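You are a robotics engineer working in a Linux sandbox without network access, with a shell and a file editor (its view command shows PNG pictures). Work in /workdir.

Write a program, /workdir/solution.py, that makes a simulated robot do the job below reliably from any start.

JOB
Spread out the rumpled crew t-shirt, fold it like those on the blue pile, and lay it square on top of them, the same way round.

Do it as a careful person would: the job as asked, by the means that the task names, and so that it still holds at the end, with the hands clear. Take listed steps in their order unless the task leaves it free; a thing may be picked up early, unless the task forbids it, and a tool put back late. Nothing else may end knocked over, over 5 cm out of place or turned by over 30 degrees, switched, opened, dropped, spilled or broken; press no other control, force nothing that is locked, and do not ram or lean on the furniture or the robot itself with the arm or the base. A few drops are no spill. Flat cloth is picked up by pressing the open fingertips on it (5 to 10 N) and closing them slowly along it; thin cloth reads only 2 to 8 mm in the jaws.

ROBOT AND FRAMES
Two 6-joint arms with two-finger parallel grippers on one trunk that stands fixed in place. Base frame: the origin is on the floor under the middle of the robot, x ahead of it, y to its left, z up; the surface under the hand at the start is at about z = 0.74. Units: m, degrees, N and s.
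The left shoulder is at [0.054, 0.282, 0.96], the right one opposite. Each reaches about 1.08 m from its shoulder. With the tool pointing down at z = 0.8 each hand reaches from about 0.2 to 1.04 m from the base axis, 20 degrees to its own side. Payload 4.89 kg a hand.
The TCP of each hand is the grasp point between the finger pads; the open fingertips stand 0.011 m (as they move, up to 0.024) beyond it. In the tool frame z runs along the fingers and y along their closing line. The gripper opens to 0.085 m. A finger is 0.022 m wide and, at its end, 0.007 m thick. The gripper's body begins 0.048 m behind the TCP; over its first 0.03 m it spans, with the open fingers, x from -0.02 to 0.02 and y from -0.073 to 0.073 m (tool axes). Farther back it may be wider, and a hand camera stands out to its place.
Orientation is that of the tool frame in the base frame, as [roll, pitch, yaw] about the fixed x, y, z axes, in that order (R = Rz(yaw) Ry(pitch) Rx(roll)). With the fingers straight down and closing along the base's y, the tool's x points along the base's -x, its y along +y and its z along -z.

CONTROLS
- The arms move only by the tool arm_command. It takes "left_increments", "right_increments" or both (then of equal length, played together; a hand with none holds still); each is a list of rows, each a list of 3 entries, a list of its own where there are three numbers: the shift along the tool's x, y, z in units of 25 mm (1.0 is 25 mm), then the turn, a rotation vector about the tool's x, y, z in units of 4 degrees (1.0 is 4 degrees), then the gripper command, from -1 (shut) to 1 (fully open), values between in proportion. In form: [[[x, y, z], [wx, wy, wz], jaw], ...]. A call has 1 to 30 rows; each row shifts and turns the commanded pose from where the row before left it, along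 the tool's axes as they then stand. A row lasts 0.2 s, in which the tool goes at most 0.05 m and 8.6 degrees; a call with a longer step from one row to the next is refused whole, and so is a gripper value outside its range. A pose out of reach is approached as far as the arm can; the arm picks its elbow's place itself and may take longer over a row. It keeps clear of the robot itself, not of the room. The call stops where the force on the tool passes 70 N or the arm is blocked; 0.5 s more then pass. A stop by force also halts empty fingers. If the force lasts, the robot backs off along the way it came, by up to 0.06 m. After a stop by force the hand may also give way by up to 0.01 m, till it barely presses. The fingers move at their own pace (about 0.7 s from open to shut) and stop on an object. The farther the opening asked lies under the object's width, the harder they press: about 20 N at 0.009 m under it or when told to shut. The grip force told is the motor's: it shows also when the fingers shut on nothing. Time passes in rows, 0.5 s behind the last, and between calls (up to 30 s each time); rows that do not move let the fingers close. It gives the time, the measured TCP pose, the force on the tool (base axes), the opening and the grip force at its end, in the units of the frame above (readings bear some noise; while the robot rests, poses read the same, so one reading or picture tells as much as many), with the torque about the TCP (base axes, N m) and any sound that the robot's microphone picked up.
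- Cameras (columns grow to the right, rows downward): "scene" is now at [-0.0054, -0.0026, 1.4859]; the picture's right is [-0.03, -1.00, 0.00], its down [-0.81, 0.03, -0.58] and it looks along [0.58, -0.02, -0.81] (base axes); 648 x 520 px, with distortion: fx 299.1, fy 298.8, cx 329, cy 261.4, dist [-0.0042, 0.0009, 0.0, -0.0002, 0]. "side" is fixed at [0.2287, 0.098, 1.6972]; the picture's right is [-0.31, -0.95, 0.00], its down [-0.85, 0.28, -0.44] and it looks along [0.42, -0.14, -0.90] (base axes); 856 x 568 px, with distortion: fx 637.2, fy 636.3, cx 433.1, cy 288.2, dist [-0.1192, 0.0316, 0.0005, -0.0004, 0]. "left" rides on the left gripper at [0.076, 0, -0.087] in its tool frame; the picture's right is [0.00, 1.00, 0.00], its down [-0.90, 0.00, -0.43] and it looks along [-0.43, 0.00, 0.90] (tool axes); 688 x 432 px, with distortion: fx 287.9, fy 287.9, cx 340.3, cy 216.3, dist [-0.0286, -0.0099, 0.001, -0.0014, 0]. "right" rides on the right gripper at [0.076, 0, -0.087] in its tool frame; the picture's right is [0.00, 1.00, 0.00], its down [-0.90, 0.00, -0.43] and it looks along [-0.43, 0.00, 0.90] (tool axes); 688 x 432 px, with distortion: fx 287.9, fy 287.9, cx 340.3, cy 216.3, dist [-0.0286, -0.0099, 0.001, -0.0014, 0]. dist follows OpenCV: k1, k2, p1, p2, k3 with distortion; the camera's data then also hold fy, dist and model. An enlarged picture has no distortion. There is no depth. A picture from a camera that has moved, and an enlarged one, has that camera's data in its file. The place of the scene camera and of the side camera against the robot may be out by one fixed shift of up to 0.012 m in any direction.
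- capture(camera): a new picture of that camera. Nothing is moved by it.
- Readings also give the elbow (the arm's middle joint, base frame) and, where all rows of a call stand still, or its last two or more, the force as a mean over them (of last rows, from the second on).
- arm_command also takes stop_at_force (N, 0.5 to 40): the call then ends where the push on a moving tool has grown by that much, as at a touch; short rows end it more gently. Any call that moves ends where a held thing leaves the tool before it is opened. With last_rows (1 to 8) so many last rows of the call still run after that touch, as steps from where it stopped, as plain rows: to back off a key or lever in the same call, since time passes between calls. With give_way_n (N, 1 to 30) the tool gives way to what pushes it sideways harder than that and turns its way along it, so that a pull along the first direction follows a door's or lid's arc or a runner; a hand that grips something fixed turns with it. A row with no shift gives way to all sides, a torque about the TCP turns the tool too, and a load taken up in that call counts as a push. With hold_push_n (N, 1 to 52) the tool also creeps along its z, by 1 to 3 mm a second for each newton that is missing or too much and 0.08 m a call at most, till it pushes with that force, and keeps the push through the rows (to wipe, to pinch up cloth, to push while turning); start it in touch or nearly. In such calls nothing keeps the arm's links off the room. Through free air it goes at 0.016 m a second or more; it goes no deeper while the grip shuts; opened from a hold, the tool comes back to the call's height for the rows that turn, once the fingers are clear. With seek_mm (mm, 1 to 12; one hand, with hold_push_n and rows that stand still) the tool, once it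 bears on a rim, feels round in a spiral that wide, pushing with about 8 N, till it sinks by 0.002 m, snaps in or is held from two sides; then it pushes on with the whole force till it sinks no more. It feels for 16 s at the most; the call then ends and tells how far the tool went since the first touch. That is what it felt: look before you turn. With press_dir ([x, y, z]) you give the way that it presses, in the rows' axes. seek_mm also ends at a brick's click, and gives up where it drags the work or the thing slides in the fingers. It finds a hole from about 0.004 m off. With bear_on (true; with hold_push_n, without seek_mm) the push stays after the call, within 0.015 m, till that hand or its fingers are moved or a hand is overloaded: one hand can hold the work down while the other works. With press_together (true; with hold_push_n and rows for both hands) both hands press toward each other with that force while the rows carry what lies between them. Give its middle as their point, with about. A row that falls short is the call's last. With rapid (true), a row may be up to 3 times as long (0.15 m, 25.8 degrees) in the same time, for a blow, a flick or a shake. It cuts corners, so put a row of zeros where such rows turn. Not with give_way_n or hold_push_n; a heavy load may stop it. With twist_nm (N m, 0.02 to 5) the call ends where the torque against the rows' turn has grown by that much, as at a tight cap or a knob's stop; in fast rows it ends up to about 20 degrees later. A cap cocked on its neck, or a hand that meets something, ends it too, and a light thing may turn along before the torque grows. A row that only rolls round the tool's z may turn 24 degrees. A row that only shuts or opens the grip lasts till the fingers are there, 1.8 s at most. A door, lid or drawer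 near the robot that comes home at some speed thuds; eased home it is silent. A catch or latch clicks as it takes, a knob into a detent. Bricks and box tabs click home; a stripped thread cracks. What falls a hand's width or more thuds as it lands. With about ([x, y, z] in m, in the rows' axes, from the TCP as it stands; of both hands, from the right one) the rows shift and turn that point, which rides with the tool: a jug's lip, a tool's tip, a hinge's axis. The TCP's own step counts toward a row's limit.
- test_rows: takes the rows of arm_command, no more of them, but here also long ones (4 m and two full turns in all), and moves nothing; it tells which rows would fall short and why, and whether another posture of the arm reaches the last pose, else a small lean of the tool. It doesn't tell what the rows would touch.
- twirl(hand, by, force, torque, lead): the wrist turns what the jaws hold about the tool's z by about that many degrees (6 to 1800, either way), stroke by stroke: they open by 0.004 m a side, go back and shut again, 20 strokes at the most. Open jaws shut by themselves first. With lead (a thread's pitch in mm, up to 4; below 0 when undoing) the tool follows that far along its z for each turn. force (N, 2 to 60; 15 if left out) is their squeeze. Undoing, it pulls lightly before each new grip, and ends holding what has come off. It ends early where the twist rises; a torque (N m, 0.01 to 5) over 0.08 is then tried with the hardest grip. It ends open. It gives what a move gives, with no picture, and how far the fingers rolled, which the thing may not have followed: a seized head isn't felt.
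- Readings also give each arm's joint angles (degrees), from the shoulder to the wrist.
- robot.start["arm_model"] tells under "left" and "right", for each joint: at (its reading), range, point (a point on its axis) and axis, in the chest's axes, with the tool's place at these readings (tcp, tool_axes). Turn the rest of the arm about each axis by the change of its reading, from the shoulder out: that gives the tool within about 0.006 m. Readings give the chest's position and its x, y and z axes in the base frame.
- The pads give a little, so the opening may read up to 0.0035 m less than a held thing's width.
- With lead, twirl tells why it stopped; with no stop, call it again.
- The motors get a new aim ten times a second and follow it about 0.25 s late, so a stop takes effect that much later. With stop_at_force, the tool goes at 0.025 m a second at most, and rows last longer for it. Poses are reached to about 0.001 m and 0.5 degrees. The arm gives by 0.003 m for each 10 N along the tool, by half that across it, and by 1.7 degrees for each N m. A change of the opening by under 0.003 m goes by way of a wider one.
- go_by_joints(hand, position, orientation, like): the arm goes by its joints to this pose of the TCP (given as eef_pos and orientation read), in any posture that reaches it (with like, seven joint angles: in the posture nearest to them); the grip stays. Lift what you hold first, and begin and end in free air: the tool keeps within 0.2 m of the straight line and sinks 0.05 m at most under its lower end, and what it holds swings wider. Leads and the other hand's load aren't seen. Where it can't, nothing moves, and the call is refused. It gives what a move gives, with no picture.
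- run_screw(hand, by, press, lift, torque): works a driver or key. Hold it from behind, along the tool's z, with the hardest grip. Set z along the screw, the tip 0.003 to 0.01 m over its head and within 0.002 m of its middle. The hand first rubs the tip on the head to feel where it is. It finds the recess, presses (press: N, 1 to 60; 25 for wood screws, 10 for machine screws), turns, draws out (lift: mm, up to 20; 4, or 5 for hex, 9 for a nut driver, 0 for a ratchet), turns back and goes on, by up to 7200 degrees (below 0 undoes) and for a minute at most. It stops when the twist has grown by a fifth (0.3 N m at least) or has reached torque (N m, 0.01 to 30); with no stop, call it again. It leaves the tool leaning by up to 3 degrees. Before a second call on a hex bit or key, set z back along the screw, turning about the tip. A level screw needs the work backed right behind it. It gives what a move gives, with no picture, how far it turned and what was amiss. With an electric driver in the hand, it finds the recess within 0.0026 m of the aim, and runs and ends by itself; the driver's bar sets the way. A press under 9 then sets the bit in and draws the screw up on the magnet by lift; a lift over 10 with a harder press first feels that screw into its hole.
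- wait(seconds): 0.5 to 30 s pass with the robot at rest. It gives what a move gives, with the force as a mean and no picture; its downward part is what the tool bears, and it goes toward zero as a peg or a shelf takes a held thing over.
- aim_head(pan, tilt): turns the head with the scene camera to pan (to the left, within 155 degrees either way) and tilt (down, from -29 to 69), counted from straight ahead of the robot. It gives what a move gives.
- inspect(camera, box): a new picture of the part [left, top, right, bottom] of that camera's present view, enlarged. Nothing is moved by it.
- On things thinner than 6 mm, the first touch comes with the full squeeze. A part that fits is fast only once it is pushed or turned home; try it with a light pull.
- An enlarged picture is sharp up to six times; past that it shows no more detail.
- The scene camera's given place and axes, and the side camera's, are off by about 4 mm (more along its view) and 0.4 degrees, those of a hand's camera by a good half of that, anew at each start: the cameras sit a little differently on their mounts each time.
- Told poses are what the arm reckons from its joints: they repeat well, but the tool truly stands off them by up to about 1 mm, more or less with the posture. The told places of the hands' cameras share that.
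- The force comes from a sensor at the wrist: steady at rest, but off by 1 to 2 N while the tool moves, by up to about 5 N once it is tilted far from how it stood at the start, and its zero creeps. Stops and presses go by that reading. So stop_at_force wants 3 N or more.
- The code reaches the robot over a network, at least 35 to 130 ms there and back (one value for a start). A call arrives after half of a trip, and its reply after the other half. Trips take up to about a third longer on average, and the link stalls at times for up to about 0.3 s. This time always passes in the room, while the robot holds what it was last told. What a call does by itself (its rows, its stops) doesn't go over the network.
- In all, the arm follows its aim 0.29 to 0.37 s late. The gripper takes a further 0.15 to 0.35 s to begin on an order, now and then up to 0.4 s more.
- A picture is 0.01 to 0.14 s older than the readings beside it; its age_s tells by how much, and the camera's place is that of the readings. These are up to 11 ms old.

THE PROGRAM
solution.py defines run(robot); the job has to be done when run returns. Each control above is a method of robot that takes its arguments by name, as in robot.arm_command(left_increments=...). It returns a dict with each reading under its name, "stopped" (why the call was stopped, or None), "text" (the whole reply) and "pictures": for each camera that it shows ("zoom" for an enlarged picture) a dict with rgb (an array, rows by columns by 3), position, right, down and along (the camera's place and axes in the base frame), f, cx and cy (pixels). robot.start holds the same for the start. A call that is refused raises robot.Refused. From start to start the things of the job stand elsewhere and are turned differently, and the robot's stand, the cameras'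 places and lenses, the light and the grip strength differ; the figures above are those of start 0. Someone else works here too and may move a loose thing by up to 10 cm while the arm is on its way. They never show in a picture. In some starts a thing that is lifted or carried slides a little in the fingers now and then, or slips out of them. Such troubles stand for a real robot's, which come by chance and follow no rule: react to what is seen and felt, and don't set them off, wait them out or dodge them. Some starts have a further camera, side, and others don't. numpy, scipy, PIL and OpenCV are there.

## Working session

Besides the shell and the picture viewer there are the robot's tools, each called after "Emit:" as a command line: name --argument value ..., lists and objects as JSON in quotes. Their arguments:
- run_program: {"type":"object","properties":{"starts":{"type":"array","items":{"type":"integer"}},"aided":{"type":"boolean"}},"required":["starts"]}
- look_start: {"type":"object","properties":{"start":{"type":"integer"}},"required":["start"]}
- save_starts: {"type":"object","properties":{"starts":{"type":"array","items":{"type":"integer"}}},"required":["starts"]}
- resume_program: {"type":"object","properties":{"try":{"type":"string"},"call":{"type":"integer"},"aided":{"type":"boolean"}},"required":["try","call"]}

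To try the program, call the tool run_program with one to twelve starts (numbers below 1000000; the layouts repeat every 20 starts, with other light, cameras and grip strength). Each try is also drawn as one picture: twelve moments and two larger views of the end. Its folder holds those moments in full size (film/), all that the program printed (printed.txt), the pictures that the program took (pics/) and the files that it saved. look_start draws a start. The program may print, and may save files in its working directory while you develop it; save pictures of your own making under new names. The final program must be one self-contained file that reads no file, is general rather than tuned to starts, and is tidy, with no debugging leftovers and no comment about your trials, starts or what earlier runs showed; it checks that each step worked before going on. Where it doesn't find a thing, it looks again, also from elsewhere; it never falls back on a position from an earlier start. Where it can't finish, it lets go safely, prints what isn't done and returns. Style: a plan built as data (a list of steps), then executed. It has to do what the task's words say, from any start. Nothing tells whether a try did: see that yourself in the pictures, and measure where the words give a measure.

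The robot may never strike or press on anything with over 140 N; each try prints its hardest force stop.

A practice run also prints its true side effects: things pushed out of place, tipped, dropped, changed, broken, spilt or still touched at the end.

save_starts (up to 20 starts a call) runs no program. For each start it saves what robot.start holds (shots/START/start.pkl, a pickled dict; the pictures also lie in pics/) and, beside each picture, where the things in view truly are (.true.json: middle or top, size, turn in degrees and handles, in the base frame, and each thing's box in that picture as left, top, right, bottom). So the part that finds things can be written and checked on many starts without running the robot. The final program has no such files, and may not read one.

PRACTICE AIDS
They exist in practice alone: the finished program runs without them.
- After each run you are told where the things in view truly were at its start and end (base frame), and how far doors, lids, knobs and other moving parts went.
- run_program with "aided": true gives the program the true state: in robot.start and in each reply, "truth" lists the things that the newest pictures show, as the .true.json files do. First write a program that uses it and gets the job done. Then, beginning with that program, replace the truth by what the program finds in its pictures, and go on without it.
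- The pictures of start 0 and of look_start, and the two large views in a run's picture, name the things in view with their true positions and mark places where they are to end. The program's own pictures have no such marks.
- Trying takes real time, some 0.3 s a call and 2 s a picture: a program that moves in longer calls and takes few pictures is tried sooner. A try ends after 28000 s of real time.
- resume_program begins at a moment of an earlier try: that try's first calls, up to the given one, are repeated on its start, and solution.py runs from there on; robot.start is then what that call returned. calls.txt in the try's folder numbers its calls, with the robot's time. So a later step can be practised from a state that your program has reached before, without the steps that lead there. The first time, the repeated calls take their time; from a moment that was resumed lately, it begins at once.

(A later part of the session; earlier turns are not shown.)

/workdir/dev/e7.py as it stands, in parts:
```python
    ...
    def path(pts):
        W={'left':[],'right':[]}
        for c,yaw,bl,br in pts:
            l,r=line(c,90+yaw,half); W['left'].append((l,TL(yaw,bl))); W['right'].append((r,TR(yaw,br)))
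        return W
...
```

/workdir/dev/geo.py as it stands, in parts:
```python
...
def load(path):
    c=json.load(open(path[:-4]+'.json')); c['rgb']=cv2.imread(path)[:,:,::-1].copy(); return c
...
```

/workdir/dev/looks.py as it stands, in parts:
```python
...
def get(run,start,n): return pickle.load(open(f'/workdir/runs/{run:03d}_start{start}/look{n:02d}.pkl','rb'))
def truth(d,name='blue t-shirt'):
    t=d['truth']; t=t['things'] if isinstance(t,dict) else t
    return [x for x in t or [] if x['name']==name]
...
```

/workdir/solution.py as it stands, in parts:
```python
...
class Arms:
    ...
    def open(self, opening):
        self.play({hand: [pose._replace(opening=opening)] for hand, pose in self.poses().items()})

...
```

```bash
cd /workdir/dev; cat src/d_steps.py
```

```text
# ---------------------------------------------------------------- actions

class Move(namedtuple("Move", "ways stride holding", defaults=(0.045, ()))):
    def perform(self, scene):
        scene.arms.move(self.ways, self.stride, self.holding)


class Pinch(namedtuple("Pinch", "hands")):
    def perform(self, scene):
        scene.arms.pinch(self.hands)


class Release(namedtuple("Release", "opening")):
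    def perform(self, scene):
        scene.arms.open(self.opening)


class Confirm(namedtuple("Confirm", "margin")):
    def perform(self, scene):
        if not scene.is_unchanged(self.margin):
            raise Trouble("the shirt does not lie where it was seen")


def drawn_back(pose, distance):
    back = -distance * pose.rotation[:, 2]
    return pose.shifted(back, up=back[2])


def hover(pose):
    return drawn_back(pose, 0.04).shifted(up=0.035)


def touch(spots, holding=()):
    """From hovering over the spots to holding the cloth there."""
    ways = {hand: [drawn_back(pose, 0.004).shifted(up=0.007)] for hand, pose in spots.items()}
    return [Move(ways, 0.035, holding), Pinch(tuple(spots))]


def pick_up(spots, others=()):
    """From the parking places to holding the cloth at the spots; the pinch itself draws the cloth in a little."""
    ways = {hand: [gateway(hand, pose), hover(pose).shifted(up=0.03), hover(pose)] for hand, pose in spots.items()}
    return [Move({**dict(others), **ways}), Confirm(0.002), *touch(spots), Confirm(0.022)]


def put_down(ends, opening, sweep):
    """Open where the hands have ended, and slip out from under the cloth."""
    ways = {hand: [pose.shifted(sweep, up=up, opening=opening) for up in (0.02, 0.06)] for hand, pose in ends.items()}
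    return [Release(opening), Move(ways, 0.04)]


def last(ways):
    return {hand: way[-1] for hand, way in ways.items()}


def by_hand(pairs):
    """Ways from pairs of poses for the left and the right hand."""
    return dict(zip(HANDS, map(list, zip(*pairs))))


def arc(start, end, height, count=12):
    """The way of a flap that is turned over."""
    times = np.arange(1, count + 1) / count
    shares = (times + 0.5 - 0.5 * np.cos(np.pi * times)) / 2
    return [start.toward(end, share).shifted(up=height * np.sin(np.pi * time)) for time, share in zip(times, shares)]


def forward_tilt(pose, angle):
    """A hand that closes along x, tilted to point away from the robot and high enough for that."""
    return pose._replace(tilt=angle * np.sign(unit(pose.closing)[0]), z=pose.z + 0.001 * max(0, angle - 30))


# ---------------------------------------------------------------- spreading

HEM_SPAN = 0.41              # between the hands, for the hem to be straight but not stretched
HEM_BAND = 0.027             # the band curls, so it is gripped this far in


def hem_corners(shirt):
    """The two corners that lie away from the robot, and the heading in which they do."""
    heading = 0.0
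    for _ in range(3):
        left, right = extreme(shirt, heading + 45), extreme(shirt, heading - 45)
        heading = heading_of(left - right) - 90
    return left, right, heading


def shows_hem(scene):
    scene.find_shirt()
    left, right, _ = hem_corners(scene.shirt)
    return 0.6 < np.linalg.norm(left - right) / HEM_SPAN < 1.2 and area(scene.mask) > 1.2 * scene.pile.length * scene.pile.width


def grip_hem(scene):
    left, right, heading = hem_corners(scene.shirt)
    back, across = -HEM_BAND * unit(heading), 0.02 * unit(heading + 90)
    for turn, lean in ((0, 0), (15, 15), (25, 30), (45, 30), (70, 30)):
        yield pick_up({"left": Pose.over(left + back - across, 0, heading + turn, lean, opening=0.045),
                       "right": Pose.over(right + back + across, 0, heading + 180 - turn, lean, opening=0.045)})


def lay_flat(scene):
    """Let the shirt hang in front of the table, and draw it on over the edge, which smooths it."""
    table = scene.table
    middle = (scene.pile.left + table.left + 0.05) / 2

    def both(depth, height, tilt=0):
        return [forward_tilt(Pose.over((table.front + depth, middle + side * HEM_SPAN / 2), height, closing), tilt)
                for side, closing in ((1, 0), (-1, 180))]

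    lifted = [pose.shifted(up=0.06) for pose in scene.arms.poses().values()]
    off = min(-0.03, 0.44 - table.front)
    hanging = by_hand([lifted, both(0.30, 0.34), both(min(0.12, 0.46 - table.front), 0.66), both(off, 0.66),
                       both(off, 0.34), both(0.06, 0.11)])
    for tilt, lack in ((30, 0), (30, 0.02), (30, 0.04), (45, 0.04), (45, 0.055), (55, 0.055), (60, 0.075)):
        depth = table.back - table.front - 0.05 - lack
        drawing = by_hand([both(0.2, 0.04), both(depth - 0.1, 0.03, tilt), both(depth, 0.02, tilt)])
        yield [Move(hanging, 0.045, HANDS), Move(drawing, 0.04, HANDS), *put_down(last(drawing), 0.03, (0.005, 0))]


Body = namedtuple("Body", "middle width length")


def measure_body(shirt):
    """The middle line of the spread shirt, from the straight sides between its sleeves and its hem."""
    heading = 0.0
    for _ in range(2):
        left, right = edge(shirt, heading + 90, (0.12, 0.5)), edge(shirt, heading - 90, (0.5, 0.88))
        heading = heading_of(left.normal - right.normal) - 90
    middle = Line((left.point + right.point) / 2, unit(heading + 90))
    return Body(middle, middle.offset(left.point) - middle.offset(right.point), np.ptp(shirt @ unit(heading)))


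def is_spread(scene):
    scene.find_shirt()
    body = measure_body(scene.shirt)
    filled = area(scene.mask) > 0.96 * body.width * body.length
    return filled and body.width > HEM_SPAN and body.length > 1.5 * scene.pile.length


# ---------------------------------------------------------------- folding the sides

NARROWING = 0.002
TAPER_FAR = 0.015
TAPER_NEAR = 0.015
INSET = 0.02
HALF_EXTRA = 0.014
PULL_ANGLE = 0.0


def grip_first_crease(scene):
    """The shoulder and the hem, half the pile's width to the left of the shirt's middle.

    Where the hem is too far off, the hand at the shoulder first pulls the shirt nearer.
    """
    crease = measure_body(scene.shirt).middle.moved(scene.pile.width / 2 - NARROWING)
    heading = crease.heading - 90
    near, far = (line.foot(extreme(scene.shirt[abs(line.offset(scene.shirt)) < 0.006], way))
                 for line, way in ((crease, heading + 180), (crease.moved(-TAPER_FAR), heading)))
    near = near + max(0.015, scene.table.front + 0.014 - near[0]) * unit(heading)
    far = far - 0.036 * unit(heading)
    scene.span = np.linalg.norm(far - near) + 0.014
    shoulder = Pose.over(near, 0, heading + 90, opening=0.04)
    for pull in (0.0, 0.03, 0.05, 0.07, 0.09, 0.12):
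        drawn = -pull * unit(heading - PULL_ANGLE) / np.cos(np.radians(PULL_ANGLE))
        hem = Pose.over(far - pull * unit(heading), 0, heading + 90, 28, opening=0.04)
        waiting = PARKED["left"].toward(hem, 0.6)._replace(y=PARKED["left"].y, z=TABLE_Z + 0.16, opening=hem.opening)
        aside = [shoulder.shifted(up=0.02, opening=0.0), shoulder.shifted(drawn, up=0.02, opening=0.0),
                 shoulder.shifted(drawn + (0.01, 0), up=0.05, opening=0.0),
                 shoulder.shifted((0.06 - pull, -0.15), up=0.08, closing=105, opening=0.0)]
        yield [*pick_up({"right": shoulder}, {"left": [gateway("left", hem), waiting]}),
               Move({"right": aside}, 0.03, ("right",)), Peek(),
               Move({"left": [hover(hem)]}, 0.045, ("right",)), *touch({"left": hem}, ("right",))]


class Peek:
    def perform(self, scene):
        scene.glance()


def turn_over(scene):
    """Hung by the crease, the side falls behind the shirt; that is then laid across the table, face down."""
    table, held = scene.table, scene.arms.poses()
    half = scene.span / 2
    middle = scene.pile.left + 0.065 + half
    crease = min(table.front + 0.52, 0.96) - table.front

    def both(depth, height, yaw=0, tilt=0):
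        centre, arm = np.array([table.front + depth, middle]), half * unit(90 + yaw)
        return [forward_tilt(Pose.over(centre + arm, height, 180 + yaw, held["left"].lean * yaw / -110), tilt),
                forward_tilt(Pose.over(centre - arm, height, 180 + yaw), tilt)]

    lifted = [held["left"].shifted((-0.01, 0), up=0.06), held["right"]]
    nearer = max(0.0, table.front - 0.38)
    turning = by_hand([lifted, both(0.32 - nearer, 0.16, -62), both(0.25 - nearer, 0.26, -40),
                       both(0.18 - nearer, 0.36, -20), both(0.12 - nearer, 0.48), both(-0.01, 0.48)])
    for tilt in (0, 15, 30, 45):
        laying = by_hand([both(-0.01, 0.39), both(0.10, 0.36), both(crease - 0.08, 0.05, 0, tilt),
                          both(crease - 0.01, 0.02, 0, tilt)])
        yield [Move(turning, 0.04, HANDS), Move(laying, 0.03, HANDS), *put_down(last(laying), 0.025, (0.02, 0))]


Strip = namedtuple("Strip", "far near hem collar heading")


def measure_strip(scene):
    """The shirt as it lies across the table, its hem to the left and a crease at the far side."""
    far = edge(scene.view.raised(scene.shirt, 0.013), 0, (0.15, 0.9))
    far = edge(scene.view.raised(scene.shirt, 0.013), far.heading, (0.15, 0.9)).moved(CELL / 2)
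    heading = far.heading - np.degrees(TAPER_FAR / scene.span)
    near = edge(scene.shirt, heading + 180, (0.08, 0.5))
    hem = edge(scene.shirt, heading + 90, (0.15, 0.7))
    collar = extreme(scene.view.raised(scene.shirt, 0.015), heading - 90)
    return Strip(far, near, hem, collar, heading)


def has_first_side_folded(scene):
    scene.find_shirt()
    strip = measure_strip(scene)
    parallel = abs((strip.near.heading - strip.heading) % 360 - 180) < 6
    straight = -strip.hem.offset(strip.collar) > 1.7 * scene.pile.length
    return parallel and straight and 0.05 < -strip.far.offset(strip.near.point) - scene.pile.width < 0.14


def fold_second_side(scene):
    """The near side goes over by its hem corner and its sleeve, as far as makes the pile's width."""
    strip = measure_strip(scene)
    away, heading = unit(strip.heading), strip.heading
    corner = strip.near.moved(-0.01).meet(strip.hem.moved(-0.025))
    upper = scene.shirt[strip.hem.offset(scene.shirt) < -0.35]
    outer = upper[upper @ away < (upper @ away).min() + 0.006].mean(0)
    sleeve = outer + max(0.008, scene.table.front + 0.024 - outer[0]) * away
    mirror = strip.far.moved(-scene.pile.width - 0.005 + 2 * NARROWING)
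    spots = {hand: Pose.over(spot, 0, heading + 180, opening=0.04) for hand, spot in zip(HANDS, (corner, sleeve))}
    ways = {}
    for hand, spot in spots.items():
        share = 1 + strip.hem.offset(spot.xy) / -strip.hem.offset(strip.collar)
        way = -2 * mirror.moved(share * (TAPER_FAR + TAPER_NEAR)).offset(spot.xy)
        start = spot.shifted(up=0.002, opening=0.0)
        ways[hand] = arc(start, start.shifted(way * away, up=0.014), 0.37 * way)
    yield [*pick_up(spots), Move(ways, 0.035, HANDS), *put_down(last(ways), 0.022, 0.025 * away)]


def has_both_sides_folded(scene):
    scene.find_shirt()
    width = np.ptp(scene.view.raised(scene.shirt, 0.01) @ unit(measure_strip(scene).heading))
    return abs(width - scene.pile.width) < 0.035 and squareness(scene.mask) > 0.85


# ---------------------------------------------------------------- halving and stacking

def fold_hem_up(scene):
    """The hem goes over toward the shoulders, as far as makes the pile's length."""
    strip = measure_strip(scene)
    heading, down = strip.heading, unit(strip.heading + 90)
    grips = strip.hem.moved(-0.023)
    far, near = strip.far.moved(-0.004).meet(grips), strip.near.moved(-0.007).meet(grips)
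    mirror = Line(strip.collar, down).moved(scene.pile.length + HALF_EXTRA)
    for turn, lean, tilt in ((0, -25, 0), (0, -35, 0), (-15, -35, -15), (-25, -45, -25), (-35, -55, -30)):
        spots = {"left": Pose.over(far, 0, heading + 180, opening=0.05),
                 "right": Pose.over(near, 0, heading + turn, -35, opening=0.05)}
        starts = {hand: spot.shifted(up=0.002, opening=0.0) for hand, spot in spots.items()}
        ends = {"left": starts["left"].shifted(-0.007 * strip.far.normal, lean=lean, tilt=tilt),
                "right": starts["right"].shifted(0.007 * strip.far.normal, closing=heading)}
        ways = {hand: arc(starts[hand], end.shifted(-2 * mirror.offset(end.xy) * down, up=0.022), 0.2)
                for hand, end in ends.items()}
        yield [*pick_up(spots), Move(ways, 0.035, HANDS), *put_down(last(ways), 0.03, -0.02 * down)]


Packet = namedtuple("Packet", "spine near far collar")


def measure_packet(scene):
    """The folded shirt on the table; it bulges at its spine, which lies to the left."""
    spine = edge(scene.view.raised(scene.shirt, 0.02), 90, (0.15, 0.85))
    near = edge(scene.view.raised(scene.shirt, 0.004), spine.heading + 90, (0.1, 0.6))
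    far = edge(scene.view.raised(scene.shirt, 0.035), spine.heading - 90, (0.4, 0.9))
    return Packet(spine, near, far, extreme(scene.view.raised(scene.shirt, 0.015), spine.heading + 180))


def is_halved(scene):
    """The packet gains some length when it is hung up and laid down again."""
    scene.find_shirt()
    packet = measure_packet(scene)
    lack = scene.pile.length + packet.spine.offset(packet.collar)
    return -0.01 < lack < 0.06 and squareness(scene.mask) > 0.8


def grip_spine(scene):
    packet = measure_packet(scene)
    grips, heading = packet.spine.moved(-0.013), packet.spine.heading
    near, far = packet.near.moved(-INSET).meet(grips), packet.far.moved(-INSET).meet(grips)
    for lean in (-25, -35, -45, -55):
        yield pick_up({"left": Pose.over(near, 0, heading, 20, -15, 0.06),
                       "right": Pose.over(far, 0, heading + 180, lean, 3, 0.06)})


def over_pile(scene, place, height, yaw, tilts, leaning=0):
    held = scene.arms.poses()
    arm = scene.span / 2 * unit(180 + yaw)
    return [Pose.over(place + arm, height, 90 + yaw, held["left"].lean + leaning, tilts[0]),
            Pose.over(place - arm, height, 270 + yaw, held["right"].lean, tilts[1])]


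def lift_packet(scene):
    """Hung by its spine, the packet is turned so that its hem half faces the robot."""
    held = scene.arms.poses()
    start = (held["left"].xy + held["right"].xy) / 2
    yaw = held["left"].closing - 90
    scene.span = np.linalg.norm(held["left"].xy - held["right"].xy)
    x = min(scene.pile.centre[0] + 0.08, 0.70)
    lifting = [over_pile(scene, start + (0, -0.04), 0.10, yaw, (-15, 3)),
               over_pile(scene, start + (-0.02, -0.14), 0.26, yaw, (-12, 3)),
               over_pile(scene, np.array([x, start[1] - 0.2]), 0.40, -15, (-5, 0)),
               over_pile(scene, np.array([x, scene.pile.centre[1] + 0.17]), 0.42, -50, (15, -10))]
    yield [Move(by_hand(lifting), 0.03, HANDS)]


def lay_on_pile(scene):
    """The collar touches down at the far end of the pile, and the spine is drawn to its near end."""
    pile = scene.pile = follow_pile(scene.glance(), scene.pile)
    along, yaw = unit(pile.heading), pile.heading - 90

    def both(depth, height, tilts, sideways=0.0, leaning=0):
        place = pile.centre + (depth - pile.length / 2) * along + (0, 0.004 + sideways)
        return over_pile(scene, place, pile.height + height, yaw, tilts, leaning)

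    for tilt, leaning, aside in ((55, 0, 0), (65, 5, 0), (80, 12, 0), (80, 12, 0.025), (80, 12, 0.05),
                                 (80, 12, 0.075), (80, 12, 0.1), (80, 12, 0.125)):
        ways = by_hand([both(0.27, 0.38, (tilt - 10, -25), 0.04 + aside, leaning),
                        both(0.37, 0.365, (tilt, -30), aside, leaning),
                        both(0.37, 0.325, (tilt, -30), aside, leaning),
                        both(0.342, 0.27, (tilt - 5, -30), 0.5 * aside, leaning),
                        both(0.28, 0.215, (tilt - 12, -25), 0, leaning),
                        both(0.085, 0.045, (30, -10)),
                        both(0.033, 0.03, (20, 3))])
        ends = last(ways)
        leave = {"left": [ends["left"].shifted(-0.02 * along, up=up, opening=0.035) for up in (0.02, 0.1)],
                 "right": [ends["right"].shifted(-0.015 * along, up=up, tilt=10, opening=0.035) for up in (0.02, 0.1)]}
        yield [Move(ways, 0.025, HANDS), Release(0.035), Move(leave, 0.04)]


def overhang(view, pile):
    """How far the cloth that has come onto the pile reaches beyond its edges; None if none has."""
    cloth = np.any(patches(morph(view.cloth, cv2.MORPH_OPEN, 0.004), 0.01), axis=0)
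    fresh = view.GRID[cloth & ~morph(pile.mask, cv2.MORPH_DILATE, 0.006)]
    if len(fresh) * CELL ** 2 < 0.001:
        return None
    points = view.raised(fresh, pile.height + 0.015) - pile.centre
    return max(abs(points @ unit(pile.heading)).max() - pile.length / 2,
               abs(points @ unit(pile.heading + 90)).max() - pile.width / 2)


def is_stacked(scene):
    scene.park()
    beyond = overhang(scene.glance(), scene.pile)
    return beyond is not None and beyond < 0.03


# ---------------------------------------------------------------- the plan

Step = namedtuple("Step", "name is_ready stages is_done")

PLAN = [
    Step("spread the shirt out", shows_hem, (grip_hem, lay_flat), is_spread),
    Step("fold the first side", is_spread, (grip_first_crease, turn_over), has_first_side_folded),
    Step("fold the second side", has_first_side_folded, (fold_second_side,), has_both_sides_folded),
    Step("fold the hem up", has_both_sides_folded, (fold_hem_up,), is_halved),
    Step("lay the shirt square on the pile", is_halved, (grip_spine, lift_packet, lay_on_pile), is_stacked),
]
SPARE_TRIES = 6


def carry_out(stage, scene):
    """A stage offers lists of actions, the gentlest first; the first that the arms can reach is done."""
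    for actions in stage(scene):
        if scene.arms.can([action.ways for action in actions if isinstance(action, Move)]):
            for action in actions:
                action.perform(scene)
            return
    raise Trouble("the shirt is out of the arms' reach")


def attempt(step, scene):
    """Do a step, and see whether it worked; after any trouble the shirt is put back and let go."""
    try:
        for stage in step.stages:
            carry_out(stage, scene)
    except (Trouble, scene.robot.Refused) as trouble:
        print(f"{step.name}: {trouble}")
        scene.arms.set_down()
    return step.is_done(scene)


def run(robot):
    scene = Scene(robot, Arms(robot))
    to_do, failures = PLAN, 0
    try:
        scene.survey()
        if not to_do[0].is_ready(scene):
            raise Trouble("the shirt's hem is not to be seen")
        while to_do:
            if attempt(to_do[0], scene):
                to_do = to_do[1:]
                continue
            failures += 1
            if failures > SPARE_TRIES:
                raise Trouble("too many tries have failed")
            if not to_do[0].is_ready(scene):
                if not PLAN[0].is_ready(scene):
                    raise Trouble("the shirt does not lie as it should, and its hem is not to be seen")
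                to_do = PLAN
        print("The shirt is folded and lies on the pile.")
    except (Trouble, robot.Refused) as trouble:
        print(f"Stopped: {trouble}. Not done: {'; '.join(step.name for step in to_do)}.")
```

```bash
cd /workdir/dev; cat src/z_debug.py src/var.py mkvar.py looks.py /tmp/fin.py; ls /workdir /workdir/tries 2>/dev/null | head -60
```

```text
# ================================================================ debug tail
import pickle, time, traceback
np.set_printoptions(precision=3, suppress=True, linewidth=200)
_t0 = time.time()
def LOG(*a):
    with open("log.txt", "a") as f:
        print(*a, file=f)

class Spy:
    def __init__(s, robot):
        s.r = robot; s.start = robot.start; s.Refused = robot.Refused; s.n = 0; s.last = robot.start; s.truth = None
    def __getattr__(s, name):
        f = getattr(s.r, name)
        def call(**kw):
            s.n += 1
            try:
                st = f(**kw)
            except s.Refused as e:
                LOG(s.n, name, "REFUSED", e); raise
            if st.get("truth"): s.truth = st["truth"]
            if name == "test_rows":
                if "every row is in reach" not in st["text"]: LOG(s.n, "   test:", st["text"][:330].replace("\n", " "))
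            elif name in ("arm_command", "wait"):
                s.last = st
                n = len(kw.get("left_increments") or kw.get("right_increments") or [])
                extra = [f"{k}={v}" for k, v in st.items() if "out of reach" in k or "sound" in k or "heard" in k]
                LOG(s.n, f"[{st['clock']:.1f}|{time.time()-_t0:.0f}] n={n}", *[f"{h[0].upper()} {np.array(st[h+'_eef_pos'])} F={np.round(st[h+'_contact_force'],1)} w={st[h+'_grip_width']*1000:.1f}" for h in HANDS], st["stopped"] or "", *extra)
            return st
        return call

_looks = [0]
def glance(self):
    pic = self.table_picture(); view = TopView(Lens(pic, self.correction), self.view.green); _looks[0] += 1
    pickle.dump(dict(pic=pic, k=self.correction, truth=self.robot.truth, table=self.table and tuple(self.table), pile=self.pile and tuple(self.pile), n=self.robot.n,
                     span=self.span, poses={h: tuple(p) for h, p in self.arms.poses().items()}), open(f"look{_looks[0]:02d}.pkl", "wb"))
    LOG(self.robot.n, "glance", _looks[0])
    return view
Scene.glance = glance
_carry = carry_out
def carry_out(stage, scene):
    LOG("==", stage.__name__, "from call", scene.robot.n)
    return _carry(stage, scene)
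_run = run
def VARIANT(robot): pass
def run(robot):
    try:
        VARIANT(robot)
        _run(Spy(robot))
    except Exception as e:
        LOG(traceback.format_exc()); print("EXC", repr(e)[:200])
def VARIANT(robot):
    p = robot.start["pictures"]["scene"]; V = {(269.9, 329.0, 261.4): {}, (264.6, 329.0, 261.4): {}, (253.2, 329.0, 261.4): {}, (328.3, 329.0, 261.4): {'TAPER_FAR': 0.027}, (311.8, 329.0, 261.4): {'TAPER_FAR': 0.027}, (342.0, 329.0, 261.4): {'TAPER_FAR': 0.027}, (322.7, 329.0, 261.4): {'NARROWING': -0.002, 'TAPER_FAR': 0.03, 'TAPER_NEAR': 0.025, 'INSET': 0.015}, (292.8, 329.0, 261.4): {'NARROWING': -0.002, 'TAPER_FAR': 0.03, 'TAPER_NEAR': 0.025, 'INSET': 0.015}, (279.4, 329.0, 261.4): {'NARROWING': -0.002, 'TAPER_FAR': 0.03, 'TAPER_NEAR': 0.025, 'INSET': 0.015}, (274.5, 329.0, 261.4): {'TAPER_FAR': 0.02}, (276.5, 329.0, 261.4): {'TAPER_FAR': 0.02, 'PULL_ANGLE': 12}, (307.4, 329.0, 261.4): {'TAPER_FAR': 0.02, 'PULL_ANGLE': 25}}
    v = V[min(V, key=lambda k: abs(k[0] - p["f"]) + abs(k[1] - p["cx"]) + abs(k[2] - p["cy"]))]
    globals().update(v); LOG("variant", v)
import sys,pickle,json
# usage: mkvar.py "{start: dict}"  -> src/var.py
V=eval(sys.argv[1]); out={}
for s,v in V.items():
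    st=pickle.load(open(f'/workdir/shots/{s}/start.pkl','rb')); p=st['pictures']['scene']
    key=(round(float(p['f']),1),round(float(p['cx']),1),round(float(p['cy']),1)); out[key]=v
    t=json.load(open(f'/workdir/shots/{s}/pics/000_scene.true.json')); t=t['things'] if isinstance(t,dict) else t
    print(s,key,[x['centre'] for x in t if x['name']=='folded blue t-shirt'][:1],v)
open('/workdir/dev/src/var.py','w').write(f'''def VARIANT(robot):
    p = robot.start["pictures"]["scene"]; V = {out!r}
    v = V[min(V, key=lambda k: abs(k[0] - p["f"]) + abs(k[1] - p["cx"]) + abs(k[2] - p["cy"]))]
    globals().update(v); LOG("variant", v)
''')
import sys,pickle,glob; sys.path.insert(0,'/workdir/dev')
from prog import *
np.set_printoptions(precision=3,suppress=True,linewidth=220)
def get(run,start,n): return pickle.load(open(f'/workdir/runs/{run:03d}_start{start}/look{n:02d}.pkl','rb'))
def truth(d,name='blue t-shirt'):
    t=d['truth']; t=t['things'] if isinstance(t,dict) else t
    return [x for x in t or [] if x['name']==name]
def topimg(d,res=0.002,z=TABLE_Z,box=None,gain=1.4,marks=()):
    f,b,l,r=d['table']; x0,x1,y0,y1=box or (f-0.05,b+0.03,r-0.01,l+0.1)
    X,Y=np.meshgrid(np.arange(x1,x0,-res),np.arange(y1,y0,-res),indexing='ij')
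    im=cv2.convertScaleAbs(Lens(d['pic'],d['k']).sample(np.dstack([X,Y,X*0+z]))[:,:,::-1].copy(),alpha=gain)
    for p in marks: cv2.circle(im,(int((y1-p[1])/res),int((x1-p[0])/res)),3,(0,0,255),-1)
    return im
def sheet(ims,cols,out='/workdir/v/a.png'):
    h=max(i.shape[0] for i in ims); w=max(i.shape[1] for i in ims)
    ims=[np.pad(i,((0,h-i.shape[0]),(0,w-i.shape[1]),(0,0))) for i in ims]; ims+=[ims[0]*0]*(-len(ims)%cols)
    cv2.imwrite(out,np.vstack([np.hstack(ims[k:k+cols]) for k in range(0,len(ims),cols)]))
def label(im,t): cv2.putText(im,str(t),(4,16),0,0.55,(0,0,255),2); return im
def scene_of(d):
    sc=Scene(None,None); sc.correction=d['k']; sc.table=Table(*d['table']); sc.pile=Pile(*d['pile']); sc.park=lambda:None
    sc.span=d.get("span") or 0.6; sc.glance=lambda:TopView(Lens(d["pic"],d["k"])); sc.find_shirt(); return sc
if __name__=='__main__':
    run=int(sys.argv[1]); cols=int(sys.argv[2]); res=float(sys.argv[3]); ims=[]
    for a in sys.argv[4:]:
        s,ns=a.split(':')
        for n in ns.split(','): ims.append(label(topimg(get(run,int(s),int(n)),res),f'{s}:{n}'))
    sheet(ims,cols)
import sys; sys.path.insert(0,'/workdir/dev')
from looks import *
run=int(sys.argv[1]); ims=[]
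for s in map(int,sys.argv[2].split(',')):
    f=sorted(glob.glob(f'/workdir/runs/{run:03d}_start{s}/look*.pkl'))[-1]; d=pickle.load(open(f,'rb'))
    c=d['pile'][0]
    im=topimg(d,0.0012,0.80,(c[0]-0.24,c[0]+0.25,c[1]-0.21,c[1]+0.21),1.6)
    ims.append(label(im,s))
    t=truth(d)
    if t: print(s,{k:v for k,v in t[0].items() if k in('centre','corners','neck','top_z','size')})
sheet(ims,4)
/workdir:
dev
pics
runs
shots
solution.py
start0
v
```

```bash
cd /workdir; ls runs | tail -14; python /tmp/fin.py 19 20,21,22,25,27,29,33,34; ls runs/019_start20 runs/019_start20/film; cat runs/019_start20/log.txt | cut -c1-190 | tail -40
```

```text
017_start6
017_start9
019_start20
019_start21
019_start22
019_start23
019_start25
019_start27
019_start29
019_start30
019_start33
019_start34
019_start43
019_start63
20 {'centre': [0.511, -0.42, 0.794], 'corners': [[0.351, -0.552, 0.797], [0.66, -0.567, 0.788], [0.674, -0.267, 0.801], [0.366, -0.282, 0.805]], 'top_z': 0.826, 'neck': [0.699, -0.437, 0.781]}
21 {'centre': [0.514, -0.413, 0.792], 'corners': [[0.366, -0.289, 0.8], [0.359, -0.547, 0.801], [0.68, -0.546, 0.781], [0.674, -0.261, 0.784]], 'top_z': 0.819, 'neck': [0.704, -0.403, 0.781]}
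22 {'centre': [0.561, -0.469, 0.793], 'corners': [[0.4, -0.339, 0.799], [0.404, -0.594, 0.811], [0.72, -0.612, 0.791], [0.731, -0.318, 0.787]], 'top_z': 0.823, 'neck': [0.757, -0.471, 0.781]}
25 {'centre': [0.511, -0.418, 0.792], 'corners': [[0.361, -0.284, 0.799], [0.363, -0.553, 0.794], [0.663, -0.564, 0.792], [0.671, -0.265, 0.786]], 'top_z': 0.823, 'neck': [0.701, -0.422, 0.781]}
27 {'centre': [0.607, -0.422, 0.795], 'corners': [[0.453, -0.29, 0.807], [0.446, -0.546, 0.801], [0.768, -0.564, 0.787], [0.776, -0.284, 0.785]], 'top_z': 0.821, 'neck': [0.799, -0.424, 0.781]}
29 {'centre': [0.511, -0.42, 0.794], 'corners': [[0.356, -0.303, 0.803], [0.351, -0.537, 0.813], [0.664, -0.559, 0.792], [0.663, -0.259, 0.788]], 'top_z': 0.823, 'neck': [0.695, -0.403, 0.781]}
33 {'centre': [0.513, -0.474, 0.793], 'corners': [[0.362, -0.34, 0.805], [0.356, -0.593, 0.806], [0.657, -0.631, 0.77], [0.66, -0.316, 0.789]], 'top_z': 0.824, 'neck': [0.689, -0.472, 0.781]}
34 {'centre': [0.511, -0.42, 0.792], 'corners': [[0.367, -0.29, 0.796], [0.359, -0.551, 0.792], [0.663, -0.571, 0.788], [0.67, -0.275, 0.799]], 'top_z': 0.822, 'neck': [0.699, -0.414, 0.781]}
runs/019_start20:
calls.txt
film
film.png
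log.txt
look01.pkl
look02.pkl
look03.pkl
look04.pkl
look05.pkl
look06.pkl
look07.pkl
look08.pkl
look09.pkl
look10.pkl
look11.pkl
look12.pkl
look13.pkl
look14.pkl
look15.pkl
look16.pkl
look17.pkl
look18.pkl
pics
printed.txt
solution.py

runs/019_start20/film:
00_0s.png
01_11s.png
02_30s.png
03_43s.png
04_55s.png
05_68s.png
06_90s.png
07_103s.png
08_117s.png
09_133s.png
10_158s.png
11_174s.png
52 [99.6|949] n=14 L [0.47  0.41  0.838] F=[ 0.  -0.1 -0.2] w=40.0 R [ 0.333 -0.072  0.838] F=[ 0.1 -0.1  0.5] w=40.0 
53 glance 9
54 [100.9|954] n=2 L [0.469 0.41  0.774] F=[-0.5 -0.1  0.5] w=40.0 R [ 0.333 -0.072  0.774] F=[ 0.4 -0.5  0.8] w=40.0 
55 [102.6|968] n=5 L [0.469 0.41  0.765] F=[ 0.4 -0.2  1.8] w=40.0 R [ 0.334 -0.072  0.767] F=[ 1.1 -0.2  0.8] w=40.0 
56 [105.2|1003] n=2 L [0.47  0.41  0.766] F=[ 1.5 -0.8  5.6] w=2.7 R [ 0.334 -0.072  0.766] F=[ 0.3 -0.3  5.6] w=1.9 
57 glance 10
58 [110.9|1080] n=24 L [0.658 0.404 0.776] F=[-0.7 -0.3  0.2] w=2.4 R [ 0.746 -0.084  0.776] F=[-0.4  0.2  1.3] w=1.9 
59 [112.4|1099] n=1 L [0.658 0.404 0.776] F=[-0.3 -0.4  0.1] w=21.6 R [ 0.746 -0.084  0.776] F=[ 0.3 -0.3  0.1] w=21.9 
60 [113.7|1113] n=3 L [0.682 0.404 0.839] F=[ 0.2 -0.3 -0.2] w=21.6 R [ 0.772 -0.085  0.839] F=[ 0.9 -0.2  0. ] w=21.9 
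61 [117.2|1121] n=14 L [0.621 0.42  1.103] F=[ 0.3 -0.7 -0.2] w=0.0 R [ 0.6   -0.36   1.102] F=[0.7 0.5 0.2] w=0.0 
62 glance 11
== fold_hem_up from call 62
64 [122.1|1128] n=19 L [0.803 0.407 0.838] F=[0.1 0.  0.1] w=50.0 R [0.591 0.378 0.825] F=[1.4 1.  0.7] w=50.5 
65 glance 12
66 [123.4|1135] n=2 L [0.803 0.407 0.774] F=[-0.4 -0.1 -0.1] w=50.0 R [0.59  0.399 0.769] F=[0.7 1.7 0.8] w=50.5 
67 [125.1|1151] n=5 L [0.803 0.407 0.765] F=[ 0.1 -0.2  6.3] w=50.5 R [0.59  0.403 0.766] F=[ 1.4 -0.5  5.6] w=50.8 
68 [127.0|1177] n=2 L [0.803 0.407 0.768] F=[-1.5  0.   6.1] w=4.3 R [0.592 0.403 0.769] F=[3.7 0.5 8.5] w=5.9 
69 glance 13
70 [132.7|1271] n=24 L [ 0.791 -0.125  0.783] F=[-2.  -0.4 -0.1] w=4.3 R [ 0.589 -0.153  0.781] F=[2.2 2.9 4.6] w=5.9 
71 [134.2|1298] n=1 L [ 0.791 -0.125  0.782] F=[-1.1 -1.2 -0.7] w=30.0 R [ 0.589 -0.152  0.78 ] F=[1.  1.  2.7] w=29.7 
72 [135.4|1315] n=3 L [ 0.79  -0.146  0.845] F=[-1.1 -1.5 -1.7] w=30.5 R [ 0.59  -0.172  0.843] F=[1. 1. 1.] w=30.0 
73 [140.0|1326] n=15 L [0.622 0.419 1.103] F=[ 0.  -0.3  0.1] w=0.0 R [ 0.6   -0.359  1.103] F=[ 0.7 -0.3  0.3] w=0.0 
74 glance 14
== grip_spine from call 74
76 [145.9|1333] n=25 L [0.546 0.09  0.833] F=[ 0.  -0.3 -0.3] w=59.9 R [0.763 0.074 0.831] F=[ 1.7 -0.9  0.7] w=60.5 
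77 glance 15
78 [147.2|1342] n=2 L [0.558 0.081 0.771] F=[-0.5 -0.2  0.4] w=59.9 R [0.779 0.072 0.771] F=[ 1.1 -1.8  1. ] w=60.5 
79 [148.8|1365] n=5 L [0.56  0.08  0.769] F=[-3.1  1.1  5.8] w=60.5 R [0.781 0.072 0.768] F=[ 0.3 -0.7  5.1] w=60.8 
80 [152.1|1448] n=2 L [0.561 0.079 0.771] F=[-0.6 -0.8  7.9] w=8.4 R [0.781 0.072 0.774] F=[ 2.4 -1.2  8.9] w=7.6 
81 glance 16
== lift_packet from call 81
83 [157.7|1557] n=23 L [ 0.532 -0.164  1.176] F=[-0.3  0.2  0.1] w=7.3 R [ 0.674 -0.329  1.175] F=[ 1.5 -0.8 -0.4] w=6.7 
== lay_on_pile from call 83
84 glance 17
86 [164.8|1814] n=30 L [ 0.457 -0.294  0.873] F=[-0.9 -0.8 -0.8] w=6.7 R [ 0.462 -0.513  0.875] F=[ 1.8 -1.3  0. ] w=6.7 
87 [166.4|1878] n=5 L [ 0.375 -0.294  0.83 ] F=[ 0.2 -1.3  0. ] w=6.7 R [ 0.381 -0.514  0.832] F=[ 1.9 -1.3  0.7] w=6.7 
88 [167.9|1919] n=1 L [ 0.375 -0.294  0.83 ] F=[-1.  -0.7 -0.8] w=34.8 R [ 0.381 -0.514  0.83 ] F=[ 0.5 -1.2  0.3] w=34.8 
89 [169.4|1953] n=4 L [ 0.355 -0.293  0.931] F=[-0.9 -1.  -1. ] w=34.8 R [ 0.368 -0.514  0.93 ] F=[ 0.3 -0.9 -0.6] w=34.8 
90 [173.9|1957] n=19 L [0.618 0.421 1.102] F=[ 0.  -0.7  0.4] w=0.0 R [ 0.602 -0.361  1.101] F=[ 1.3 -0.2  0.2] w=0.0 
91 glance 18
```

View /workdir/v/a.png

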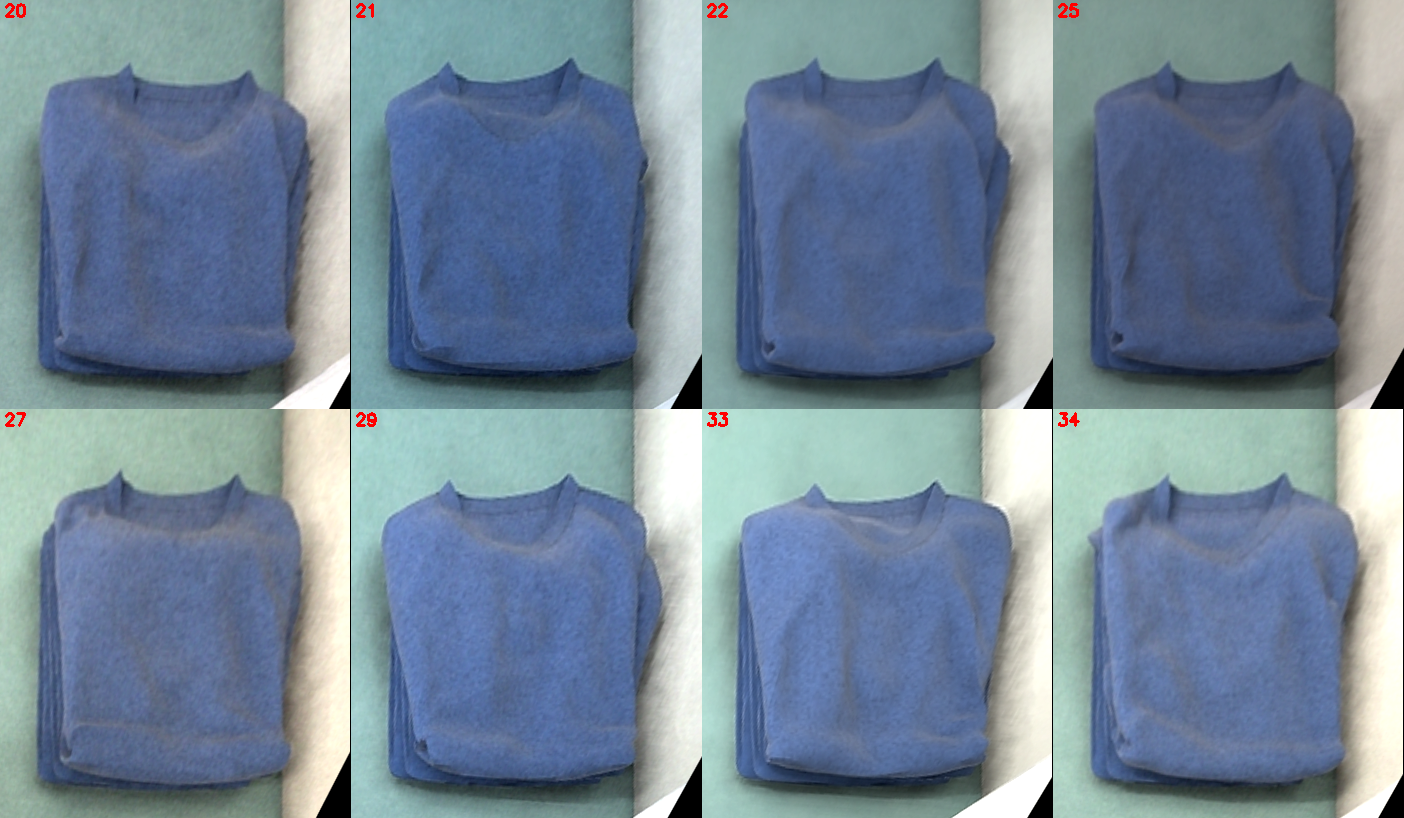

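```bash
cd /workdir/dev; python - <<'E'
from looks import *
d=get(19,20,18)
t=d['truth']; t=t['things'] if isinstance(t,dict) else t
for x in t:
    if 'blue' in x['name']: print({k:v for k,v in x.items() if k not in ('box',)})
for n in (11,14,17):
    print(n,truth(get(19,20,n)))
E
cat /workdir/runs/019_start20/printed.txt | head -30; grep -n "" /workdir/runs/019_start20/calls.txt | sed -n 80,95p
```

```text
{'name': 'blue t-shirt', 'centre': [0.511, -0.42, 0.794], 'corners': [[0.351, -0.552, 0.797], [0.66, -0.567, 0.788], [0.674, -0.267, 0.801], [0.366, -0.282, 0.805]], 'top_z': 0.826, 'own_corners': [[0.675, -0.325, 0.791], [0.641, -0.53, 0.781], [0.586, -0.442, 0.802], [0.59, -0.421, 0.785]], 'lies_open': 0.31, 'neck': [0.699, -0.437, 0.781]}
{'name': 'folded blue t-shirt', 'centre': [0.531, -0.419, 0.769], 'size': [0.286, 0.372, 0.02], 'yaw': -89.0, 'tilt': 0, 'foot_top_z': [0.76, 0.779]}
{'name': 'folded blue t-shirt', 'centre': [0.549, -0.414, 0.749], 'size': [0.286, 0.372, 0.02], 'yaw': -91.0, 'tilt': 0, 'foot_top_z': [0.736, 0.762]}
11 [{'name': 'blue t-shirt', 'centre': [0.683, 0.069, 0.747], 'corners': [[0.576, 0.437, 0.742], [0.544, -0.205, 0.751], [0.817, -0.222, 0.754], [0.811, 0.43, 0.747]], 'top_z': 0.774, 'own_corners': [[0.679, 0.418, 0.755], [0.713, 0.416, 0.748], [0.624, -0.123, 0.745], [0.744, -0.109, 0.754]], 'lies_open': 0.51, 'neck': [0.683, -0.242, 0.742]}]
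14 [{'name': 'blue t-shirt', 'centre': [0.682, -0.064, 0.752], 'corners': [[0.542, 0.081, 0.76], [0.554, -0.216, 0.748], [0.818, -0.22, 0.752], [0.813, 0.079, 0.77]], 'top_z': 0.805, 'own_corners': [[0.665, -0.136, 0.768], [0.712, -0.169, 0.768], [0.625, -0.125, 0.745], [0.743, -0.109, 0.749]], 'lies_open': 0.27, 'neck': [0.685, -0.242, 0.742]}]
17 [{'name': 'blue t-shirt', 'centre': [0.613, -0.254, 1.008], 'corners': [[0.509, -0.165, 0.935], [0.643, -0.409, 0.875], [0.712, -0.346, 1.12], [0.554, -0.11, 0.857]], 'top_z': 1.179, 'own_corners': [[0.542, -0.192, 0.834], [0.645, -0.34, 0.856], [0.596, -0.23, 0.939], [0.612, -0.286, 0.924]], 'lies_open': 0.08, 'neck': [0.63, -0.245, 0.818]}]
The shirt is folded and lies on the pile.
80:80 152.1 s arm_command
81:81 152.2 s inspect
82:82 152.4 s test_rows
83:83 157.7 s arm_command
84:84 157.7 s inspect
85:85 157.9 s test_rows
86:86 164.8 s arm_command
87:87 166.4 s arm_command
88:88 167.9 s arm_command
89:89 169.4 s arm_command
90:90 173.9 s arm_command
91:91 173.9 s inspect
```

View /workdir/runs/019_start20/film.png

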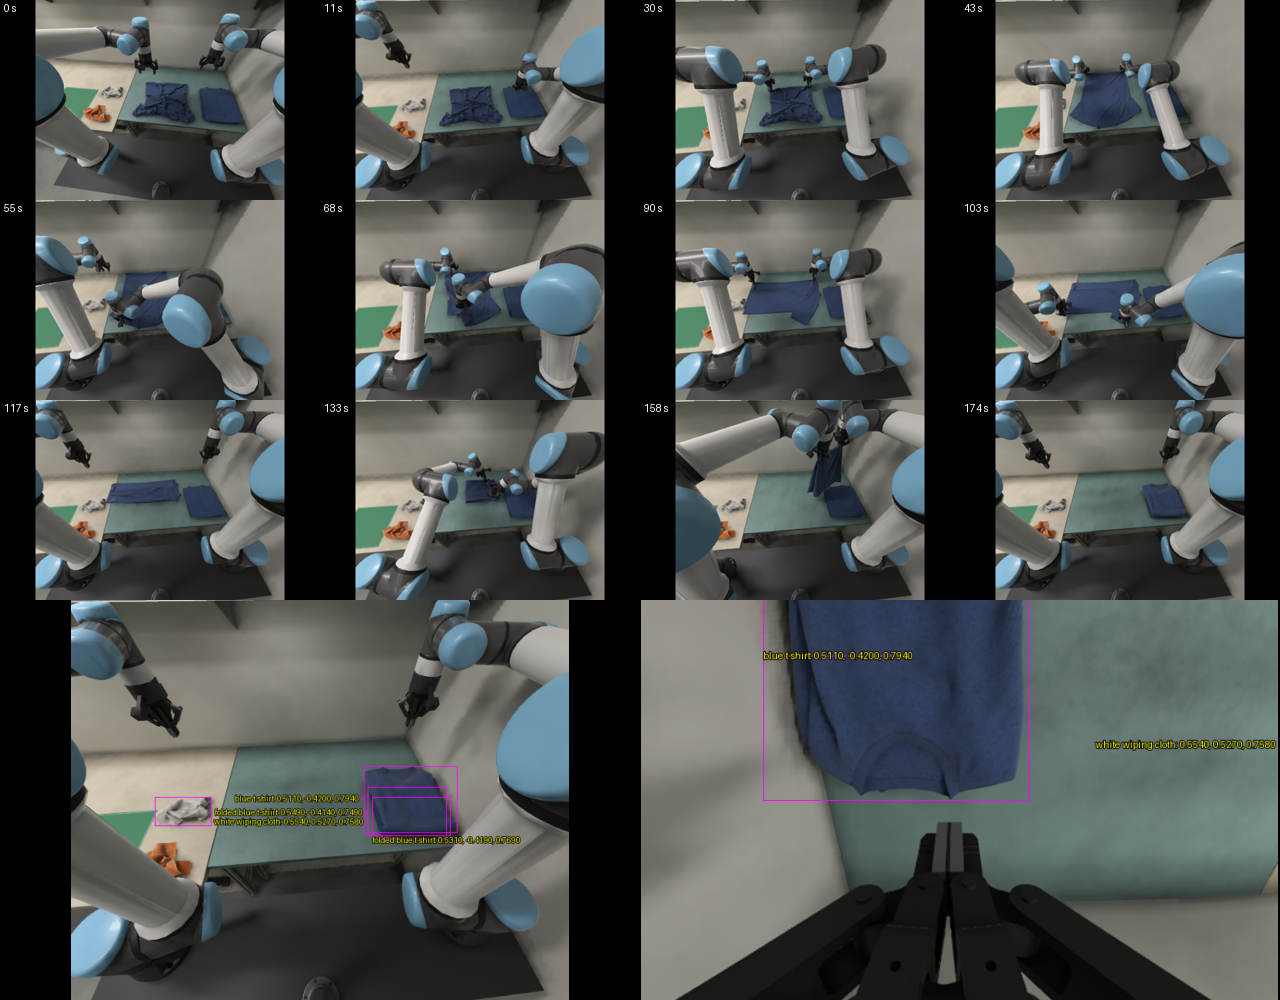

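```bash
cd /workdir; ls runs | sed 's/_start.*//' | uniq -c | tr '\n' ' '; echo; cd dev; python - <<'E'
from looks import *
import os,re
for r in sorted(glob.glob('/workdir/runs/01[3-9]_start*')):
    fs=sorted(glob.glob(r+'/look*.pkl'))
    if len(fs)<8: continue
    log=open(r+'/log.txt').read()
    if 'lay_on_pile' not in log: continue
    v=re.search(r'variant (.*)',log); src=open(r+'/solution.py').read()
    ins=re.search(r'\nINSET = (.*)',src)
    d=pickle.load(open(fs[-1],'rb')); t=truth(d)
    if not t: continue
    t=t[0]; p=truth(d,'folded blue t-shirt')[0]['centre']
    oc=np.array(t['own_corners'])[:2,:2]-p[:2]; c=np.array(t['corners'])[:,:2]-p[:2]
    print(os.path.basename(r),'hemtips y',oc[:,1].round(3),'neck',(np.array(t['neck'][:2])-p[:2]).round(3),'y',c[:,1].min().round(3),c[:,1].max().round(3),'INSET',ins and ins.group(1),v and v.group(1))
E
```

```text
      1 002       1 003       2 004       1 005       1 006       1 007       1 008       1 009       1 010       1 011       1 012      12 013       1 014      12 015      12 016      12 017      12 019 
016_start0 hemtips y [ 0.098 -0.171] neck [ 0.196 -0.003] y -0.152 0.147 INSET None None
016_start1 hemtips y [ 0.084 -0.171] neck [0.19  0.011] y -0.148 0.152 INSET None None
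016_start10 hemtips y [ 0.095 -0.176] neck [ 0.193 -0.003] y -0.145 0.155 INSET None None
016_start12 hemtips y [ 0.094 -0.167] neck [0.191 0.001] y -0.147 0.145 INSET None None
016_start13 hemtips y [ 0.092 -0.171] neck [0.193 0.002] y -0.153 0.158 INSET None None
016_start16 hemtips y [ 0.089 -0.177] neck [0.186 0.004] y -0.145 0.157 INSET None None
016_start19 hemtips y [ 0.095 -0.176] neck [ 0.186 -0.015] y -0.158 0.152 INSET None None
016_start2 hemtips y [ 0.083 -0.173] neck [0.179 0.003] y -0.152 0.144 INSET None None
016_start3 hemtips y [ 0.115 -0.122] neck [0.106 0.042] y -0.169 0.17 INSET None None
016_start4 hemtips y [ 0.089 -0.156] neck [ 0.183 -0.001] y -0.147 0.152 INSET None None
016_start7 hemtips y [ 0.119 -0.172] neck [0.193 0.002] y -0.152 0.167 INSET None None
016_start8 hemtips y [ 0.111 -0.179] neck [0.196 0.001] y -0.15 0.157 INSET None None
017_start0 hemtips y [ 0.105 -0.17 ] neck [ 0.169 -0.007] y -0.15 0.151 INSET 0.045 (0.022, 0, 0, 0)
017_start1 hemtips y [ 0.12  -0.175] neck [0.178 0.033] y -0.147 0.171 INSET 0.045 (0.045, 0, 0, 0)
017_start11 hemtips y [ 0.083 -0.133] neck [0.161 0.03 ] y -0.128 0.141 INSET 0.045 (0.045, 0.03, 0.015, 0)
017_start14 hemtips y [ 0.131 -0.138] neck [0.159 0.012] y -0.147 0.167 INSET 0.045 (0.01, 0.02, 0, 0)
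017_start16 hemtips y [ 0.076 -0.112] neck [0.165 0.026] y -0.129 0.144 INSET 0.045 (0.045, 0.02, 0, -0.02)
017_start17 hemtips y [ 0.112 -0.153] neck [0.157 0.015] y -0.142 0.155 INSET 0.045 (0.045, 0.02, 0, 0.008)
017_start3 hemtips y [ 0.083 -0.033] neck [0.203 0.013] y -0.163 0.148 INSET 0.045 (0.035, 0.02, 0, 0)
017_start4 hemtips y [ 0.108 -0.126] neck [0.169 0.002] y -0.14 0.145 INSET 0.045 (0.065, 0, 0, 0)
017_start5 hemtips y [ 0.138 -0.11 ] neck [0.157 0.007] y -0.151 0.158 INSET 0.045 (0.022, 0.02, 0, 0)
017_start6 hemtips y [ 0.075 -0.108] neck [0.168 0.031] y -0.144 0.166 INSET 0.045 (0.045, 0.02, 0, 0)
017_start9 hemtips y [ 0.073 -0.129] neck [0.176 0.021] y -0.132 0.137 INSET 0.045 (0.065, 0.02, 0, 0)
019_start20 hemtips y [ 0.094 -0.111] neck [ 0.168 -0.018] y -0.148 0.152 INSET 0.02 {}
019_start21 hemtips y [ 0.092 -0.116] neck [0.172 0.016] y -0.128 0.158 INSET 0.02 {}
019_start22 hemtips y [ 0.076 -0.124] neck [ 0.176 -0.002] y -0.143 0.151 INSET 0.02 {}
019_start25 hemtips y [ 0.095 -0.097] neck [ 0.17  -0.003] y -0.145 0.154 INSET 0.02 {'TAPER_FAR': 0.027}
019_start27 hemtips y [ 0.054 -0.105] neck [ 0.168 -0.005] y -0.145 0.135 INSET 0.02 {'TAPER_FAR': 0.027}
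019_start29 hemtips y [ 0.086 -0.101] neck [0.163 0.016] y -0.14 0.16 INSET 0.02 {'TAPER_FAR': 0.027}
019_start33 hemtips y [ 0.07  -0.108] neck [ 0.158 -0.003] y -0.162 0.153 INSET 0.02 {'NARROWING': -0.002, 'TAPER_FAR': 0.03, 'TAPER_NEAR': 0.025, 'INSET': 0.015}
019_start34 hemtips y [ 0.127 -0.079] neck [0.167 0.005] y -0.152 0.144 INSET 0.02 {'NARROWING': -0.002, 'TAPER_FAR': 0.03, 'TAPER_NEAR': 0.025, 'INSET': 0.015}
```

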